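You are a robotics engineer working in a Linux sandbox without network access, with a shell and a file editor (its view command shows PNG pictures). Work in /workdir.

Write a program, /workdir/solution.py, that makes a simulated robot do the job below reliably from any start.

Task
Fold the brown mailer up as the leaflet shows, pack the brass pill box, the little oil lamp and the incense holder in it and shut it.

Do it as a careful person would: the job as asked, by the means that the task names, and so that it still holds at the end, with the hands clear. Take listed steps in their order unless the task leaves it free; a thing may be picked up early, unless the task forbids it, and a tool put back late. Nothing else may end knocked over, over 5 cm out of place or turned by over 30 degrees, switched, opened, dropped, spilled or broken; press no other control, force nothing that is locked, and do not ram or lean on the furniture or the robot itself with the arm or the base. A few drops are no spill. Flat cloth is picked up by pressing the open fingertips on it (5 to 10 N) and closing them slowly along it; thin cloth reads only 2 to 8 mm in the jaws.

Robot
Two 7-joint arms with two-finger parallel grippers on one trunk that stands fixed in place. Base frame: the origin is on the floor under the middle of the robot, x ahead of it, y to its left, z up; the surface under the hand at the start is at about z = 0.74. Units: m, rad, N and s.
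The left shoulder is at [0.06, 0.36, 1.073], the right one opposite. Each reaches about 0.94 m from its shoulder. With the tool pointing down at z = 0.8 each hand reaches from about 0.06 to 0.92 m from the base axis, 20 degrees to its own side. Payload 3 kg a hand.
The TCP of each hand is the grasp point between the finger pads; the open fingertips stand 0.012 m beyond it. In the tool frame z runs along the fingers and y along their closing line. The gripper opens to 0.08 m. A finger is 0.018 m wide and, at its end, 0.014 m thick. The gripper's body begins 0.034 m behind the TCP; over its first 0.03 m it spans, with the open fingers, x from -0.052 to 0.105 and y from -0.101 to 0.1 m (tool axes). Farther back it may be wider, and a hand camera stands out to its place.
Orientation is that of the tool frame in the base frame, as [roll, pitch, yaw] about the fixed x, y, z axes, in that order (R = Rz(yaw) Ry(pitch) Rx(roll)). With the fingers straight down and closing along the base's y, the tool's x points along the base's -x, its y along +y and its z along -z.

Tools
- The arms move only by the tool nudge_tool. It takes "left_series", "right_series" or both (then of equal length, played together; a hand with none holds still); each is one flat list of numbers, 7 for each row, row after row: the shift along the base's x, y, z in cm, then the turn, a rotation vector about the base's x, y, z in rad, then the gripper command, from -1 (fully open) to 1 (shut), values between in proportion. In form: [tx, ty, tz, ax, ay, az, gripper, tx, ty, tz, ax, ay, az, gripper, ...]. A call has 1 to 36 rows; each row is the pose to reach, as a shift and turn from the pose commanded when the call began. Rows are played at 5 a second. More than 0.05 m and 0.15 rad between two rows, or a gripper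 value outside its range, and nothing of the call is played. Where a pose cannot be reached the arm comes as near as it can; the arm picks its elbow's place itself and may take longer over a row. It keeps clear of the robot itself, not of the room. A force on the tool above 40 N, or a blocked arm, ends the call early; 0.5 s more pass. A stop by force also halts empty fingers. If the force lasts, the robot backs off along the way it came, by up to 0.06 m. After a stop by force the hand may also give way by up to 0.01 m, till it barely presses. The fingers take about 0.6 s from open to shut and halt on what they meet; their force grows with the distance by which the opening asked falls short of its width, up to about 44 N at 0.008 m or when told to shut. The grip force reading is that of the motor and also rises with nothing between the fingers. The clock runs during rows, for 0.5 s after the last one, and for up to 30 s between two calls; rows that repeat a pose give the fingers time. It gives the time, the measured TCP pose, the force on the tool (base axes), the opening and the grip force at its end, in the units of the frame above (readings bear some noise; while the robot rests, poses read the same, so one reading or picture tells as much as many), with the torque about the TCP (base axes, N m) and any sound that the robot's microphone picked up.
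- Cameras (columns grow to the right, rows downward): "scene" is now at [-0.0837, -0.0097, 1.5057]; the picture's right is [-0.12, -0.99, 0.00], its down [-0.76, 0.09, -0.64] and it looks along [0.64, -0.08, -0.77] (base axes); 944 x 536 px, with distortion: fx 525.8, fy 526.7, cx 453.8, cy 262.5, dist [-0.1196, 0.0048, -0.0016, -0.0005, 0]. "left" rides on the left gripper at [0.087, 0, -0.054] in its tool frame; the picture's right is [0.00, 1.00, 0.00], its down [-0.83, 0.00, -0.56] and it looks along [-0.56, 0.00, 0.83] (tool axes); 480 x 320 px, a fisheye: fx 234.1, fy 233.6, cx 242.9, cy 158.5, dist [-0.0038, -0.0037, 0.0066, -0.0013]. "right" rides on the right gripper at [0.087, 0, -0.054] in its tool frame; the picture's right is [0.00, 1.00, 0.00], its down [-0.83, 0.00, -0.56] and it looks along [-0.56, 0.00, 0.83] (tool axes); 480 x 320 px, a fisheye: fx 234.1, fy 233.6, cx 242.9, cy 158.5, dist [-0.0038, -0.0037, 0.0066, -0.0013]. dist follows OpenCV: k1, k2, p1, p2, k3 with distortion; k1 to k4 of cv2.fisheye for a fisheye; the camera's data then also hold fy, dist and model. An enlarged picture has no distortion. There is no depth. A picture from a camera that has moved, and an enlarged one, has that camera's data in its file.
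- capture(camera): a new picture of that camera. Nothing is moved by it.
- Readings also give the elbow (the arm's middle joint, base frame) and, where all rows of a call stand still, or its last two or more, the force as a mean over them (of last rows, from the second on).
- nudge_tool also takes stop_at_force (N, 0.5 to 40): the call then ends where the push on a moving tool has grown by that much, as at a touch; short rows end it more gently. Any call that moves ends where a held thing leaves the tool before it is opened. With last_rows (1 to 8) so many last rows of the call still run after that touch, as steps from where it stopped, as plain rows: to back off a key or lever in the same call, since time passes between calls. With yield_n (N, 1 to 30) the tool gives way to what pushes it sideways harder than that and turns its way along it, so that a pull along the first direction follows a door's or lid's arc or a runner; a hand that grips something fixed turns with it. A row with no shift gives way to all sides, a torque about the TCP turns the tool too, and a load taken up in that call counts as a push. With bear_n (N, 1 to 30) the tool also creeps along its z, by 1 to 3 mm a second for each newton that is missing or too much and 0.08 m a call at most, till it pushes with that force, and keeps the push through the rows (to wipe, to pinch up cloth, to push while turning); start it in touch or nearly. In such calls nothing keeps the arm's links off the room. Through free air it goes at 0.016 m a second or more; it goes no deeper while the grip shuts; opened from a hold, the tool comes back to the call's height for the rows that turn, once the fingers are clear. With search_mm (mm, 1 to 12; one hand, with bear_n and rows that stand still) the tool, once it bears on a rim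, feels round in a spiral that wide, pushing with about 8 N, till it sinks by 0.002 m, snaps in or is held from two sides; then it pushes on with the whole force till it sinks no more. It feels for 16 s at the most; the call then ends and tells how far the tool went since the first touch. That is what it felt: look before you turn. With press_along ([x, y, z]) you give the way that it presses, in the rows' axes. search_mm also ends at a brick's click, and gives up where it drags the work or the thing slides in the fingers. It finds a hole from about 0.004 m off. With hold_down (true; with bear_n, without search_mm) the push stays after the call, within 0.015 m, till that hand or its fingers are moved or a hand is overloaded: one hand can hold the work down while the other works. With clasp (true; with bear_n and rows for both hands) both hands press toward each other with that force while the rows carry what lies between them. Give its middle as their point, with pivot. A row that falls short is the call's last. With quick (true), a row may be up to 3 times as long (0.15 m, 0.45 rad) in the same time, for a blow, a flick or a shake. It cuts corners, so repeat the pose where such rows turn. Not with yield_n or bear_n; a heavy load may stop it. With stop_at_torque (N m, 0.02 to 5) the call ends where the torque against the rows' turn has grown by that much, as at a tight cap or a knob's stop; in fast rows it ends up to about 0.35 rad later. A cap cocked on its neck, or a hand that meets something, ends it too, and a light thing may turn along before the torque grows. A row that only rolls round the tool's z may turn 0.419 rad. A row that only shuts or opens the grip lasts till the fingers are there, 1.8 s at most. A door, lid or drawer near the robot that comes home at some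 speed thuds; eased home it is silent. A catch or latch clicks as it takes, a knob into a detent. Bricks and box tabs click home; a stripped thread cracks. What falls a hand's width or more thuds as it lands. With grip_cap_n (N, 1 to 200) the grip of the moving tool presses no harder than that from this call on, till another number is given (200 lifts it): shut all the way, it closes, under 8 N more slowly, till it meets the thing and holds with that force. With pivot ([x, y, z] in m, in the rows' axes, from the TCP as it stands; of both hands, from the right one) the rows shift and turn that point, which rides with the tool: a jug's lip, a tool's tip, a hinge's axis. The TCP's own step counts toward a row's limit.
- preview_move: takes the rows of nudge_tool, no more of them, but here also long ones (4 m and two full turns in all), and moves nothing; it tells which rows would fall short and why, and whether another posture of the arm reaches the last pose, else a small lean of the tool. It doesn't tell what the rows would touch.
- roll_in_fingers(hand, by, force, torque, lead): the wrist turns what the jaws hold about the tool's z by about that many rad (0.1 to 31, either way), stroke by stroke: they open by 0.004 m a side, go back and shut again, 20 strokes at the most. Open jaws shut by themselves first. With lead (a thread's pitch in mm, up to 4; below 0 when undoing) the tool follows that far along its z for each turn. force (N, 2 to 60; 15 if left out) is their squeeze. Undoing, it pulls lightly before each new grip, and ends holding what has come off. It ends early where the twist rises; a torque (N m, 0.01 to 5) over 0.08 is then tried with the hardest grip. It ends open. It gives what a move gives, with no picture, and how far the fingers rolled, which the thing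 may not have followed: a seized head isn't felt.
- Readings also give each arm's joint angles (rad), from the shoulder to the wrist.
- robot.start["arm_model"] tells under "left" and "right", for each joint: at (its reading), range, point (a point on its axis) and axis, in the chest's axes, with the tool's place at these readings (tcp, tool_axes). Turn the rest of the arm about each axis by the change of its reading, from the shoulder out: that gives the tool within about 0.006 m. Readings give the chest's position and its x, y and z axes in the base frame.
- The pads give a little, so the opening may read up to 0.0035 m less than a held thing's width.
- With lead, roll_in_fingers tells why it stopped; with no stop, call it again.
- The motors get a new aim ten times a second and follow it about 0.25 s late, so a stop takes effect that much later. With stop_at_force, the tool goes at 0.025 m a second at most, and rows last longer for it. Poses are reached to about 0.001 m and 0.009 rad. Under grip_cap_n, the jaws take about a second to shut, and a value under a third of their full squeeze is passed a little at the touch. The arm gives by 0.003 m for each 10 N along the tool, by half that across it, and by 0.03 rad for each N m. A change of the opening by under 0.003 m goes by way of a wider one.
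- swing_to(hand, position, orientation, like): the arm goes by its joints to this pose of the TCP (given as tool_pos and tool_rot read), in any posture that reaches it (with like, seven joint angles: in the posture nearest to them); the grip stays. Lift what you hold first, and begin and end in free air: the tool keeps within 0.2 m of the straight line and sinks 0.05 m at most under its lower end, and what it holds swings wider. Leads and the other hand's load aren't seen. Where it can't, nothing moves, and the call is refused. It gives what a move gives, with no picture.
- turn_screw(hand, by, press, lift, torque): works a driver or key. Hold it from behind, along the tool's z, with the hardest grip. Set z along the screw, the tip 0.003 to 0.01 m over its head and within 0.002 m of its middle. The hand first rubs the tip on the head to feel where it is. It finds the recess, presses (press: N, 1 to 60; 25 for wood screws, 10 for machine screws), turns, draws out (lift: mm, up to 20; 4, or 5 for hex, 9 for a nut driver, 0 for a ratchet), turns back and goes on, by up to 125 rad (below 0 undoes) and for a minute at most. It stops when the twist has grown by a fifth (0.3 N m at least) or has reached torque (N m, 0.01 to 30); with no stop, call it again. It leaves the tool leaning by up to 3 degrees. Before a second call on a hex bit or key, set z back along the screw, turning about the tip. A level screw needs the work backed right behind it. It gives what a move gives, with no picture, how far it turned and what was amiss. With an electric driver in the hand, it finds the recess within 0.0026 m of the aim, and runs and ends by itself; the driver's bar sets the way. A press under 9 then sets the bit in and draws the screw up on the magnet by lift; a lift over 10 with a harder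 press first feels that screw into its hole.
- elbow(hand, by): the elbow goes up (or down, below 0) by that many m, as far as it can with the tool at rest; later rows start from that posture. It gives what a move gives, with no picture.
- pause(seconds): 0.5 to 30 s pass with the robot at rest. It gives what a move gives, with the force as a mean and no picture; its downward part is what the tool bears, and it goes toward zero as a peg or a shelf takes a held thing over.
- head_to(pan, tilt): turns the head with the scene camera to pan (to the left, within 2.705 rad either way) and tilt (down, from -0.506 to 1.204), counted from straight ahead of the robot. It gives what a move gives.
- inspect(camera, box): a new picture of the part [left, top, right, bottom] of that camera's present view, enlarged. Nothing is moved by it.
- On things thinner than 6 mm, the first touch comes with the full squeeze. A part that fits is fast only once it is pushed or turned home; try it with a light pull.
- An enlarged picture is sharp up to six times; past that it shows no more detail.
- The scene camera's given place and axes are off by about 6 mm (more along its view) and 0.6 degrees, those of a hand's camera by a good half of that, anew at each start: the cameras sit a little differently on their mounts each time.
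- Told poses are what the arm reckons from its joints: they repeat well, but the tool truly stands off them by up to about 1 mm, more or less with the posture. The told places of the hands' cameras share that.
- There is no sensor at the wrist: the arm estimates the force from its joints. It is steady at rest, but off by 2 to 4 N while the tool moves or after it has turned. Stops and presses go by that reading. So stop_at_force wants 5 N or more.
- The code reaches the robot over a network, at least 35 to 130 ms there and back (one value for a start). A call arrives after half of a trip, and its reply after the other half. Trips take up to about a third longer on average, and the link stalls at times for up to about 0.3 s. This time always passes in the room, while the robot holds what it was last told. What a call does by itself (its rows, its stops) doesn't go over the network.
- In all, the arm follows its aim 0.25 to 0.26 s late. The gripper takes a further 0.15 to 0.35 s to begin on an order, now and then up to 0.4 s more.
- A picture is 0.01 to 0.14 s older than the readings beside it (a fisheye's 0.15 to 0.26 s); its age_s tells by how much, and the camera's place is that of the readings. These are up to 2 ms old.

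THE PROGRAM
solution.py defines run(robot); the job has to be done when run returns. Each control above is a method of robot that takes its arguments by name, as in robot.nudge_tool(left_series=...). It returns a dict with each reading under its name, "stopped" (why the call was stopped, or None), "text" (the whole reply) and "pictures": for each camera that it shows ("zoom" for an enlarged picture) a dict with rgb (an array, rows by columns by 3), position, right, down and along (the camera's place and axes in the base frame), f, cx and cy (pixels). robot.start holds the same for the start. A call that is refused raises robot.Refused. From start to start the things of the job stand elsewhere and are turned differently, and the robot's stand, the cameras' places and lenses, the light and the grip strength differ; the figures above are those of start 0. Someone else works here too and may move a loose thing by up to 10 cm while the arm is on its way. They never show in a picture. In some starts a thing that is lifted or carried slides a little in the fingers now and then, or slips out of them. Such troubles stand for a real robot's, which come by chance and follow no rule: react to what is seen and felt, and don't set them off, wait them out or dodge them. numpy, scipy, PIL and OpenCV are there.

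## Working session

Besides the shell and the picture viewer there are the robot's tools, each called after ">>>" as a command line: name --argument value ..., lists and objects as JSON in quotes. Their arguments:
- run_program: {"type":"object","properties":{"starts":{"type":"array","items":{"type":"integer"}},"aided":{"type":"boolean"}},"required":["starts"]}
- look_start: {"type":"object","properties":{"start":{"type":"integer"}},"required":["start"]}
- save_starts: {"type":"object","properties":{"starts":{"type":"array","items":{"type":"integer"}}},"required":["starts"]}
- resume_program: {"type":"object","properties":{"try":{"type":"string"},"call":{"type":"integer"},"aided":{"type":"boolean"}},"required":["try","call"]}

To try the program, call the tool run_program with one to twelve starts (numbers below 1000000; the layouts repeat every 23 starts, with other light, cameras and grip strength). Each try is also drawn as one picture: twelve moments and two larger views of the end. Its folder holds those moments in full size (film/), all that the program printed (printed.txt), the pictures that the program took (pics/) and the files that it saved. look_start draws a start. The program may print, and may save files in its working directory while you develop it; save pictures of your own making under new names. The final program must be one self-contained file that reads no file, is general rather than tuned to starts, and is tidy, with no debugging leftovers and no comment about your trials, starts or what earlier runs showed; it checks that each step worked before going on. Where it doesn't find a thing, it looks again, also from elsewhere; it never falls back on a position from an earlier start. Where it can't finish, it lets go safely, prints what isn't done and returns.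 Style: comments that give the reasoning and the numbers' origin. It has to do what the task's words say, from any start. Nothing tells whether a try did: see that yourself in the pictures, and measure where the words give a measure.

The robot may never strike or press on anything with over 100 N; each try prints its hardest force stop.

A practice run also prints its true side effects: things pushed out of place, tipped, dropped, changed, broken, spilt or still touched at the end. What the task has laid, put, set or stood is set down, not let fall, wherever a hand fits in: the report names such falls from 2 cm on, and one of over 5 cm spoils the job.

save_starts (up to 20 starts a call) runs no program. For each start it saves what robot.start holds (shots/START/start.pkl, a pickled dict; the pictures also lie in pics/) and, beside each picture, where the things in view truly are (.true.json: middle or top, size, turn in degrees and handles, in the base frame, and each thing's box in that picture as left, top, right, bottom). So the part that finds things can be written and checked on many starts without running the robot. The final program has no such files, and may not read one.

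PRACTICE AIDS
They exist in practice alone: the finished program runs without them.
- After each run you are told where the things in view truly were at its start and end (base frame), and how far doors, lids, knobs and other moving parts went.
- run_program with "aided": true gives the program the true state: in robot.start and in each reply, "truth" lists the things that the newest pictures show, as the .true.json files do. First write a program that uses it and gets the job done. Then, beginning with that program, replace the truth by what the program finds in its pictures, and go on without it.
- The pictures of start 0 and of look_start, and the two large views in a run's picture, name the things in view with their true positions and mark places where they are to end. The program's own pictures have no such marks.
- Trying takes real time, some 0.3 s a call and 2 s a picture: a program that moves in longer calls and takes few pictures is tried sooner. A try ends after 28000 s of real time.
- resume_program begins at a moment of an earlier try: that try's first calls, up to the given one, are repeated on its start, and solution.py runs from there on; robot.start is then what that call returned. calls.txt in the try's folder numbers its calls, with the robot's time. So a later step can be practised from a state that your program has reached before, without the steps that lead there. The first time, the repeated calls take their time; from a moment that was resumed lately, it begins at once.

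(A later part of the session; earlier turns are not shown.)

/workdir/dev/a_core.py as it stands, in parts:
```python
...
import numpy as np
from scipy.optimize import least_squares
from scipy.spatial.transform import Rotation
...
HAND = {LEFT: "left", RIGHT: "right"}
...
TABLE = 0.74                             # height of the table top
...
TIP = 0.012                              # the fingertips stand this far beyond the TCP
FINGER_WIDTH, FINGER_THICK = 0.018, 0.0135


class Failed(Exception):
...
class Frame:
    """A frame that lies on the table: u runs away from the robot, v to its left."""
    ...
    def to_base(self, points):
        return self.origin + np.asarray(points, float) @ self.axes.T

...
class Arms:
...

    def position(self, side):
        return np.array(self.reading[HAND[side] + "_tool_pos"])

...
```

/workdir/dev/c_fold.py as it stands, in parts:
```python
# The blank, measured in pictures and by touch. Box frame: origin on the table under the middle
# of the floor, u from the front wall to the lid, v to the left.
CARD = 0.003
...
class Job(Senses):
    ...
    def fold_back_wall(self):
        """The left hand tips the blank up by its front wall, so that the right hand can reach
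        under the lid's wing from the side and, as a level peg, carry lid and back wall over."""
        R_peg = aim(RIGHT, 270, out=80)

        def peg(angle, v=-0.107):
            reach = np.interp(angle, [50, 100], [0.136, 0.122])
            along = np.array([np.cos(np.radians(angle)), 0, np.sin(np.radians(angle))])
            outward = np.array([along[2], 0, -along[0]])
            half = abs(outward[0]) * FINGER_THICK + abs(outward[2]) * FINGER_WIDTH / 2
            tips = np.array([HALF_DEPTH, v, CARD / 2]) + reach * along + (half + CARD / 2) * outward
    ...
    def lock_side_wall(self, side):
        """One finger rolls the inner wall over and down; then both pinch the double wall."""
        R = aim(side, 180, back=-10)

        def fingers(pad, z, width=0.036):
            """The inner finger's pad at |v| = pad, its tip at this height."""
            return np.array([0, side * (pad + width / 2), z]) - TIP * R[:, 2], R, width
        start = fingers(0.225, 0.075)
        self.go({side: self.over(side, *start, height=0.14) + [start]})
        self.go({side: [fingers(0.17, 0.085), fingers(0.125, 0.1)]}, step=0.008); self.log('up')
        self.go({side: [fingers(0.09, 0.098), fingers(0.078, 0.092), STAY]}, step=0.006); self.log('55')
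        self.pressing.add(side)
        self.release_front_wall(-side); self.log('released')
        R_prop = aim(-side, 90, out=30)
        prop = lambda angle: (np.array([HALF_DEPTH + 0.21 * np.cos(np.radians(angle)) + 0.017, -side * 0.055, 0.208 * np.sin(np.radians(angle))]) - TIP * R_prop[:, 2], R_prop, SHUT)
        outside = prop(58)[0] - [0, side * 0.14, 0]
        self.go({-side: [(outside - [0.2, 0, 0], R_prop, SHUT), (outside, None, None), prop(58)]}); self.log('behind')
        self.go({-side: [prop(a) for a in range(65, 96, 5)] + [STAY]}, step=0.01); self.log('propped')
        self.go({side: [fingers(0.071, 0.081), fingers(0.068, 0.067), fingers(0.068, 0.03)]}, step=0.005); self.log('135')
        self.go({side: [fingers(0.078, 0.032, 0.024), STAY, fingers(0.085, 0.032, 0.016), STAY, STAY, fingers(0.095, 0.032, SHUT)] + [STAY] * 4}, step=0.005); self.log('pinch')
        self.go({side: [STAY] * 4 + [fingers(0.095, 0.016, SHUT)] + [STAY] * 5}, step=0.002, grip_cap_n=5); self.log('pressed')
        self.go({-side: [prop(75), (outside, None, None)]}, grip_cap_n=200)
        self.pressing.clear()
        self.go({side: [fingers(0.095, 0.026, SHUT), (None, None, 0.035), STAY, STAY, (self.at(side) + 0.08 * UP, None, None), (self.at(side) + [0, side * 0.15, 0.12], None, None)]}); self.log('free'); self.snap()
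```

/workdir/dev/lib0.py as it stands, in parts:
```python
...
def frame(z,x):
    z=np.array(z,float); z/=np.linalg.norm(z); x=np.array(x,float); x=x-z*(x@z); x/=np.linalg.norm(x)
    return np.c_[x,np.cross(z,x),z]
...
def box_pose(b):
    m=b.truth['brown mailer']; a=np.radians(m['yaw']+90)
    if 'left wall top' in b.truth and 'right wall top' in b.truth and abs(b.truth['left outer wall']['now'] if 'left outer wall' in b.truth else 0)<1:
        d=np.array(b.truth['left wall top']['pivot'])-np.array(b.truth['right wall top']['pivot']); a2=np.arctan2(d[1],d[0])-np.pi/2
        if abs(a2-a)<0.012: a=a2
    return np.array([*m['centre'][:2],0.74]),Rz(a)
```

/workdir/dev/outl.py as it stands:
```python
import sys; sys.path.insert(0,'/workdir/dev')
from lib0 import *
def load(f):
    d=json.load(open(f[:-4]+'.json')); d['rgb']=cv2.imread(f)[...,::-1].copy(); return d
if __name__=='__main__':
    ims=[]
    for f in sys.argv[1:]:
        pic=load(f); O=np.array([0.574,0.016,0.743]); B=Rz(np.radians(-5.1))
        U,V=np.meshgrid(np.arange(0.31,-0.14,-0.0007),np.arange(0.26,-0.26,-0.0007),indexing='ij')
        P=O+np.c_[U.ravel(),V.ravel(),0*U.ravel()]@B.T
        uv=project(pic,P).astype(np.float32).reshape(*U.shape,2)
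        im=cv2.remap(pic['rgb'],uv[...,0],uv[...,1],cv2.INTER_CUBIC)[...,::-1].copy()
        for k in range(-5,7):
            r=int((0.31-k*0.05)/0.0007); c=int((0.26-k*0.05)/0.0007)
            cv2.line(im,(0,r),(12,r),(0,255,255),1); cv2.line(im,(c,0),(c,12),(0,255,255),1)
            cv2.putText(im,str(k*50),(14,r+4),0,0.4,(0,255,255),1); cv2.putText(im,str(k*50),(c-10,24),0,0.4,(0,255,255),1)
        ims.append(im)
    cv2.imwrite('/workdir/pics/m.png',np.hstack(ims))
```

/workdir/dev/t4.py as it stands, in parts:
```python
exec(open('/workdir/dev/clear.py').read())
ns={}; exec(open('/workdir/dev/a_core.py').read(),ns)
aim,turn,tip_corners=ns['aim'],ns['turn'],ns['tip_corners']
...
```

```bash
cd /workdir/dev; cat > b_sight.py <<'E'


# The mailer, measured in pictures and by touch. Its frame has the origin on the table under the
# middle of the floor; u runs from the front wall to the lid.
CARD = 0.003
HALF_DEPTH, HALF_WIDTH, WALL = 0.0565, 0.0983, 0.063
EAR_HINGE, EAR_EDGE, PANEL_EDGE = 0.095, 0.148, 0.23
LID_HINGE, FLAP_HINGE, WING_HINGE, WING_EDGE = 0.1192, 0.229, 0.088, 0.142


def rectangle(u0, u1, v0, v1):
    return [(u0, v0), (u1, v0), (u1, v1), (u0, v1)]


def blank_panels():
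    """{panel: (the panel it hangs on, a point of its crease, the crease's direction, outline)}"""
    panels = {
        "floor": (None, (0, 0), (0, 0), rectangle(-HALF_DEPTH, HALF_DEPTH, -HALF_WIDTH, HALF_WIDTH)),
        "front wall": ("floor", (-HALF_DEPTH, 0), (0, 1), rectangle(-HALF_DEPTH - WALL, -HALF_DEPTH, -EAR_HINGE, EAR_HINGE)),
        "back wall": ("floor", (HALF_DEPTH, 0), (0, -1), rectangle(HALF_DEPTH, LID_HINGE, -EAR_HINGE, EAR_HINGE)),
        "lid": ("back wall", (LID_HINGE, 0), (0, -1), rectangle(LID_HINGE, FLAP_HINGE, -WING_HINGE, WING_HINGE)),
        "flap": ("lid", (FLAP_HINGE, 0), (0, -1), [(FLAP_HINGE, -0.083), (0.274, -0.083), (0.289, -0.068),
                                                   (0.289, 0.068), (0.274, 0.083), (FLAP_HINGE, 0.083)])}
    ear = [(0.06, EAR_HINGE), (0.06, EAR_EDGE), (0.102, EAR_EDGE), (0.116, 0.125), (0.117, EAR_HINGE)]
    wing = [(0.122, WING_HINGE), (0.125, 0.101), (0.135, 0.116), (0.15, 0.13), (0.17, WING_EDGE),
            (0.205, WING_EDGE), (0.224, WING_HINGE)]
    for side, hand in HAND.items():
        for name, parent, outline in (
                ("front ear", "front wall", [(-u, v) for u, v in ear]), ("back ear", "back wall", ear),
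                ("wing", "lid", wing), ("side wall", "floor", rectangle(-0.058, 0.058, HALF_WIDTH, 0.1614)),
                ("wall top", hand + " side wall", rectangle(-0.055, 0.055, 0.1614, 0.1681)),
                ("inner wall", hand + " wall top", [(-0.0545, 0.1681), (0.0545, 0.1681), (0.051, PANEL_EDGE), (-0.051, PANEL_EDGE)])):
            panels[hand + " " + name] = (parent, (0, side * outline[0][1]), (side, 0), [(u, side * v) for u, v in outline])
    return panels


PANELS = blank_panels()


def placements(folds):
    """{panel: (rotation, shift)} from the flat blank to the mailer with these folds (degrees)."""
    placed = {None: (np.eye(3), np.zeros(3))}
    for name, (parent, point, direction, _) in PANELS.items():
        bend = Rotation.from_rotvec(np.array([*direction, 0]) * np.radians(folds.get(name, 0))).as_matrix()
        crease, (R, shift) = np.array([*point, CARD / 2]), placed[parent]
        placed[name] = R @ bend, shift + R @ (crease - bend @ crease)
    return placed


def project(picture, points):
    """Pixels of points of the base frame, by OpenCV's lens models."""
    axes = np.array([picture["right"], picture["down"], picture["along"]])
    x, y, z = np.moveaxis((points - picture["position"]) @ axes.T, -1, 0)
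    k, r = picture["dist"], np.hypot(x, y) + 1e-9
    angle = np.arctan2(r, z)
    if picture["model"] == "fisheye":
        scale = angle * np.polyval([*k[::-1], 1], angle ** 2) / r
        x, y = x * scale, y * scale
    else:
        x, y, r2 = x / z, y / z, (r / z) ** 2
        scale = np.polyval([k[4], k[1], k[0], 1], r2)
        x, y = (x * scale + 2 * k[2] * x * y + k[3] * (r2 + 2 * x * x),
                y * scale + 2 * k[3] * x * y + k[2] * (r2 + 2 * y * y))
    pixels = np.stack([picture["f"] * x + picture["cx"], picture["fy"] * y + picture["cy"]], -1)
    # Beyond about 1 rad from the axis the polynomials no longer describe the lenses.
    return np.where(angle[..., None] < 1.0, pixels, -10).astype(np.float32)


class Plan:
    """A picture redrawn as a map of a level plane, with x along its columns and y along its rows.
    Whatever stands above the plane lies on the map like a shadow cast from the camera."""

    def __init__(self, picture, low, high, pixel, height=0.0):
        self.low, self.pixel, self.z = np.array(low, float), pixel, TABLE + height
        self.camera = np.array(picture["position"])
        self.grid = np.stack(np.meshgrid(*(np.arange(a, b, pixel) for a, b in zip(low, high))), -1)
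        pixels = project(picture, np.dstack([self.grid, np.full(self.grid.shape[:2], self.z)]))
        rgb = cv2.GaussianBlur(picture["rgb"].astype(np.float32), (0, 0), 0.6)
        red, green, blue = np.moveaxis(cv2.remap(rgb, pixels, None, cv2.INTER_LINEAR), -1, 0)
        # Shares of the brightness do not change in shadow. Green leads by about 0.08 on the table,
        # by 0 on the white arms and by -0.07 on card and brass; a colour cast shifts all alike.
        total = red + green + blue + 20
        lead = np.minimum(green - red, green - blue) / total
        level = np.median(lead[lead > 0.035]) if (lead > 0.035).any() else 0.08
        self.brown = np.clip((level - lead) / 0.15, 0, 1).astype(np.float32)
        self.table = self.brown < 0.3
        self.blue = (blue - np.maximum(red, green)) / total > 0.06

    def pixels(self, xy):
        return (np.asarray(xy) - self.low) / self.pixel

    def sample(self, image, xy):
        at = self.pixels(xy)
        return map_coordinates(image.astype(np.float32), [at[..., 1], at[..., 0]], order=1)

    def shadow(self, points):
        rays = points - self.camera
        return self.camera[:2] + rays[..., :2] * (self.z - self.camera[2]) / rays[..., 2:]

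    def lifted(self, xy, height):
        """Where a point at this height above the table is whose shadow lies at xy."""
        return self.camera[:2] + (xy - self.camera[:2]) * (self.camera[2] - TABLE - height) / (self.camera[2] - self.z)

    def fill(self, outlines):
        mask = np.zeros(self.table.shape, np.uint8)
        for outline in outlines:
            cv2.fillPoly(mask, [np.round(self.pixels(outline) * 16).astype(np.int32)], 1, shift=4)
        return mask > 0

    def distance(self, mask):
        """Every pixel's distance from the mask."""
        return cv2.distanceTransform((~mask).astype(np.uint8), cv2.DIST_L2, 5) * self.pixel

    def blobs(self, mask, thinnest):
        """The connected parts of the mask that are at least this thick."""
        core = self.distance(~mask) > thinnest / 2
        count, labels = cv2.connectedComponents((self.distance(core) <= thinnest / 2).astype(np.uint8))
        return [labels == i for i in range(1, count)]

    def faces(self, frame, folds):
        """The shadows of both faces of every panel: {(panel, face): outline}."""
        placed = placements(folds)
        return {(name, z): self.shadow(frame.to_base(np.array([(*p, z) for p in panel[3]]) @ placed[name][0].T + placed[name][1]))
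                for name, panel in PANELS.items() for z in (0, CARD)}

    def silhouette(self, frame, folds):
        return self.fill(self.faces(frame, folds).values())

    def table_top(self):
        """The outline of the table: the hull of all large green areas."""
        green = [self.grid[blob] for blob in self.blobs(self.table, 0.04)]
        return cv2.convexHull(np.vstack(green).astype(np.float32))[:, 0] if green else None

    def front_edge(self):
        """The table's front edge as (x at y = 0, slope); the card that hangs over it is an outlier."""
        green = np.any(self.blobs(self.table, 0.01), axis=0)
        rows = np.flatnonzero(green.any(1) & (abs(self.grid[:, 0, 1]) < 0.45))
        x, y = self.grid[rows, green[rows].argmax(1)].T
        return least_squares(lambda q: q[0] + q[1] * y - x + self.pixel / 2, [np.percentile(x, 30), 0], loss="cauchy", f_scale=0.002).x

    def search(self, ground, frame, folds, turns, reach):
        """The frame within reach, and turned by one of these angles, whose silhouette fits best."""
        evidence = np.where(ground & self.table, -1.0, ground * (self.brown > 0.7)).astype(np.float32)
        margin, best = int(reach / self.pixel), (-np.inf, frame)
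        evidence = np.pad(evidence, margin)
        for angle in turns:
            mask = self.silhouette(Frame(frame.x, frame.y, frame.yaw + angle), folds).astype(np.uint8)
            left, top, width, height = cv2.boundingRect(mask)
            window = evidence[top:top + height + 2 * margin, left:left + width + 2 * margin]
            scores = cv2.matchTemplate(window, mask[top:top + height, left:left + width].astype(np.float32), cv2.TM_CCORR)
            _, score, _, at = cv2.minMaxLoc(scores)
            if score > best[0]:
                best = score, Frame(*(np.array([frame.x, frame.y]) + (np.array(at) - margin) * self.pixel), frame.yaw + angle)
        return best[1]

    def fit(self, frame, folds, free=()):
        """Refine the frame and the free folds, so that the silhouette lies on the steps from card
        to table. Returns both and the share of the silhouette's rim that lies on such a step."""
        def model(q):
            return Frame(*q[:3]), {**folds, **dict(zip(free, q[3:]))}

        def rim(q):
            """Ten points on each edge of each face, and their edges' directions."""
            corners = list(self.faces(*model(q)).values())
            start, edge = np.vstack(corners), np.vstack([np.roll(c, -1, 0) - c for c in corners])
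            return (start[:, None] + np.linspace(0.08, 0.92, 10)[:, None] * edge[:, None]).reshape(-1, 2), edge.repeat(10, 0)
        guess = q = np.array([frame.x, frame.y, frame.yaw, *(folds.get(name, 0) for name in free)])
        for reach in (0.02, 0.012, 0.006):
            points, edges = rim(q)
            length = np.linalg.norm(edges, axis=1) + 1e-9
            normals = edges[:, ::-1] * [1, -1] / length[:, None]
            inside = self.silhouette(*model(q))
            ahead, behind = (self.sample(inside, points + s * 1.5 * self.pixel * normals) > 0.5 for s in (1, -1))
            on_rim = np.flatnonzero(ahead != behind)
            outward = (normals * np.where(behind, 1, -1)[:, None])[on_rim]
            offsets = np.arange(-reach, reach, 0.0005)
            lines = points[on_rim, None] + offsets[:, None] * outward[:, None]
            drop = self.sample(self.brown, lines - 0.003 * outward[:, None]) - self.sample(self.brown, lines + 0.003 * outward[:, None])
            peak = np.maximum(drop - 0.8 * drop.max(1, keepdims=True), 0) * (abs(offsets - offsets[drop.argmax(1), None]) < 0.004) + 1e-9
            steps = points[on_rim] + ((peak @ offsets) / peak.sum(1))[:, None] * outward
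            found = drop.max(1) > 0.6

            def misses(q):
                return ((rim(q)[0][on_rim] - steps) * outward).sum(1)
            # Long edges count for more. A weak pull toward the guess settles what no edge shows.
            weights = found * np.sqrt(length[on_rim] / 0.1)
            scale = np.array([0.001, 0.001, 0.5] + [1] * len(free))
            q = least_squares(lambda q: np.r_[weights * misses(q), 2e-5 * (q - guess) / scale], q,
                              loss="cauchy", f_scale=reach / 6, x_scale=scale).x
        return (*model(q), np.average(found & (abs(misses(q)) < 0.004), weights=length[on_rim]))

    def things(self, ground, card):
        """Middles of the small brass things on the ground, apart from the card."""
        places = []
        for blob in self.blobs(ground & ~self.table & (self.distance(card) > 0.006), 0.012):
            # A thing covers some 15 to 25 square cm, or less where the card hides it.
            if 0.0005 < blob.sum() * self.pixel ** 2 < 0.004 and np.mean(self.brown[blob] > 0.7) > 0.3:
                places.append(self.lifted(self.grid[blob].mean(0), 0.013))
        return places

    def identify(self, xy):
        """From a close view: (which thing is near xy, its middle, the heading of its spout or None)."""
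        ring = self.grid[self.blue & (np.linalg.norm(self.grid - xy, axis=-1) < 0.035)]
        if len(ring) * self.pixel ** 2 > 0.00015:
            return PILL_BOX, self.lifted(np.array(cv2.minEnclosingCircle(ring.astype(np.float32))[0]), 0.019), None
        # The walls of the other two look green, so what is not green is the rim seen from above.
        angles, radii = np.radians(np.arange(0, 360, 5)), np.arange(0.01, 0.04, 0.0005)
        rays = np.c_[np.cos(angles), np.sin(angles)]
        for _ in range(2):
            outside = self.sample(self.brown, xy + radii[:, None] * rays[:, None]) < 0.5
            ends = outside.any(1)
            if ends.mean() < 0.6:
                return None
            rim = (xy + radii[outside.argmax(1), None] * rays)[ends]
            circle = least_squares(lambda q: np.linalg.norm(rim - q[:2], axis=1) - q[2], [*xy, 0.02], loss="cauchy", f_scale=0.0005)
            xy = circle.x[:2]
        bulge = np.maximum(circle.fun - 0.002, 0)
        if np.count_nonzero(bulge) >= 4:
            spout = bulge @ (rim - xy)
            return LAMP, self.lifted(xy, 0.021), np.degrees(np.arctan2(spout[1], spout[0]))
        return HOLDER, self.lifted(xy, 0.009), None
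E
python - <<'E'
s=open('/workdir/dev/a_core.py').read()
s=s.replace("from scipy.optimize","from scipy.ndimage import map_coordinates\nfrom scipy.optimize")
s=s.replace("FINGER_WIDTH, FINGER_THICK = 0.018, 0.0135\n","FINGER_WIDTH, FINGER_THICK = 0.018, 0.0135\nPILL_BOX, LAMP, HOLDER = \"pill box\", \"oil lamp\", \"incense holder\"\n")
open('/workdir/dev/a_core.py','w').write(s)
E
cat > t6.py <<'E'
import time,pickle,json,glob
exec(open('a_core.py').read()+open('b_sight.py').read())
for s in range(23):
    d=pickle.load(open(f'/workdir/shots/{s}/start.pkl','rb')); T={t['name']:t for t in json.load(open(f'/workdir/shots/{s}/pics/000_scene.true.json'))['things']}
    t0=time.time(); P=Plan(d['pictures']['scene'],(0.2,-0.8),(1.25,0.8),0.002); hull=P.table_top(); ground=P.fill([hull]); e=P.front_edge()
    F=P.search(ground,Frame(0.6,0,0),{},range(-60,61,4),0.35); t1=time.time()
    F,_,share=P.fit(F,{}); t2=time.time(); m=T['brown mailer']
    th=P.things(P.distance(~ground)>0.008,P.silhouette(F,{}))
    tr=np.array([T[n]['centre'][:2] for n in('brass pill box','little oil lamp','incense holder')])
    dx=np.array([F.x,F.y])-m['centre'][:2]
    print(s,'d',(dx*1000).round(1),'%.1f'%(F.yaw-m['yaw']-90),'share %.2f edge %.3f %.1fdeg'%(share,e[0]-dx[0],np.degrees(e[1])),[round(np.linalg.norm(tr+dx-p,axis=1).min()*1000) for p in th],'%.1f %.1f'%(t1-t0,t2-t1))
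E
python t6.py
```

```text
0 d [ 0.7 -3.7] -0.1 share 0.42 edge 0.399 0.6deg [9, 3, 5] 0.7 0.2
1 d [-1.5 11.4] 0.5 share 0.50 edge 0.400 0.1deg [2, 11, 5] 0.7 0.1
2 d [ -9.2 -10.1] 0.6 share 0.55 edge 0.401 -0.3deg [4, 4, 5] 0.6 0.1
3 d [-10.   -2.6] 0.2 share 0.30 edge 0.449 0.0deg [4, 2, 3] 0.7 0.1
4 d [-11.  -10.2] -0.7 share 0.71 edge 0.400 0.5deg [8, 3, 3] 0.6 0.1
5 d [-3.1 -8.3] 0.3 share 0.58 edge 0.449 -0.4deg [2, 9, 4] 0.6 0.1
6 d [ -0.7 -10. ] -0.3 share 0.48 edge 0.399 -0.2deg [5, 3] 0.6 0.1
7 d [-5.1  0.6] 0.9 share 0.60 edge 0.348 -1.0deg [13, 6, 6] 0.6 0.1
8 d [4.9 0.5] 0.2 share 0.48 edge 0.399 -0.1deg [4, 5] 0.7 0.1
9 d [ 5.3 10.6] 0.0 share 0.44 edge 0.448 0.0deg [7, 3, 4] 0.7 0.2
10 d [0.2 3.9] 0.6 share 0.54 edge 0.350 -0.7deg [11, 1, 3] 0.6 0.1
11 d [ 4.1 -9.9] 0.4 share 0.64 edge 0.400 -0.2deg [3, 6, 6] 0.6 0.1
12 d [ -0.3 -19.6] -0.3 share 0.53 edge 0.450 0.3deg [6, 7, 3] 0.6 0.1
13 d [ 1.2 -1.9] 1.0 share 0.48 edge 0.396 -0.7deg [10, 3, 5] 0.6 0.1
14 d [-10.9   7.5] 0.3 share 0.36 edge 0.450 -0.4deg [10, 5, 2] 0.6 0.1
15 d [-8.2 -4.9] -0.1 share 0.50 edge 0.400 0.1deg [6, 4, 1] 0.6 0.1
16 d [-0.8 -1.2] -0.1 share 0.39 edge 0.448 -0.3deg [10, 2, 1] 0.6 0.1
17 d [-6.  -9.1] 0.5 share 0.51 edge 0.348 -0.5deg [6, 2, 4] 0.6 0.1
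18 d [-2.6  3.6] 0.4 share 0.45 edge 0.397 -0.2deg [4, 7, 4] 0.6 0.1
19 d [-10.3  -0.6] 0.5 share 0.40 edge 0.399 -0.5deg [6, 5, 7] 0.6 0.1
20 d [0.7 2.3] 0.3 share 0.42 edge 0.450 -0.4deg [10, 2, 3] 0.6 0.1
21 d [-2.4 -0.6] -0.2 share 0.40 edge 0.449 -0.6deg [11, 2, 4] 0.6 0.1
22 d [ 1.2 -1.1] -0.1 share 0.29 edge 0.399 0.6deg [11, 2, 2] 0.7 0.1
```

```bash
cd /workdir/dev; cat > t7.py <<'E'
import time,pickle,json,glob
exec(open('a_core.py').read()+open('b_sight.py').read())
ims=[]
for s in (22,3,4):
    d=pickle.load(open(f'/workdir/shots/{s}/start.pkl','rb'))
    P=Plan(d['pictures']['scene'],(0.3,-0.4),(0.9,0.3),0.002); hull=P.table_top(); ground=P.fill([hull])
    F=P.search(ground,Frame(0.6,0,0),{},range(-60,61,4),0.15); F,_,share=P.fit(F,{})
    im=cv2.cvtColor(cv2.resize((P.brown*255).astype(np.uint8),None,fx=2,fy=2),cv2.COLOR_GRAY2BGR)
    for o in P.faces(F,{}).values(): cv2.polylines(im,[np.round((P.pixels(o)*2+.5)*16).astype(np.int32)],True,(0,0,255),1,shift=4)
    ims.append(im)
    p=F.to_base(np.c_[np.full(21,0.0),np.linspace(.21,.25,21),np.zeros(21)])[:,:2]; print(P.sample(P.brown,p).round(2))
cv2.imwrite('/workdir/pics/m.png',np.hstack(ims))
from outl import load
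for f,xy in (('002_left',(.59,.33)),('009_right',(.69,-.3)),('017_right',(.51,-.33))):
    pic=load(f'/workdir/runs/037_start5/pics/{f}.png'); xy=np.array(xy)
    P=Plan(pic,xy-.12,xy+.12,.001,.015); th=P.things(np.ones_like(P.table),np.zeros_like(P.table)); print(th,[P.identify(t) for t in th])
print([(t['name'],t['centre'],t['yaw']) for t in json.load(open('/workdir/shots/5/pics/000_scene.true.json'))['things'] if 'mailer' not in t['name']])
E
python t7.py
```

```text
[0.85 0.87 0.88 0.87 0.86 0.87 0.87 0.85 0.74 0.54 0.27 0.06 0.   0.
 0.   0.   0.   0.   0.01 0.01 0.02]
[0.88 0.88 0.89 0.89 0.89 0.9  0.9  0.87 0.79 0.63 0.37 0.13 0.03 0.02
 0.01 0.01 0.   0.   0.   0.   0.  ]
[1.   1.   1.   1.   1.   1.   1.   0.97 0.87 0.69 0.4  0.15 0.04 0.02
 0.02 0.02 0.01 0.   0.01 0.02 0.02]
[array([0.5895, 0.3279])] [('pill box', array([0.5897, 0.3276]), None)]
[array([ 0.6938, -0.3012]), array([ 0.5768, -0.1999]), array([ 0.7204, -0.1851])] [('oil lamp', array([ 0.6948, -0.3015]), np.float64(174.37855046789872)), ('oil lamp', array([ 0.5837, -0.1985]), np.float64(-99.8259523765836)), ('oil lamp', array([ 0.7192, -0.1903]), np.float64(-139.6144406083224))]
[array([ 0.5155, -0.327 ]), array([ 0.5339, -0.2178])] [('incense holder', array([ 0.5156, -0.3268]), None), ('oil lamp', array([ 0.5348, -0.2243]), np.float64(-5.88785951306771))]
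[('brass pill box', [0.595, 0.326, 0.751], 152.0), ('little oil lamp', [0.689, -0.304, 0.75], -96.0), ('incense holder', [0.512, -0.33, 0.751], 86.0)]
```

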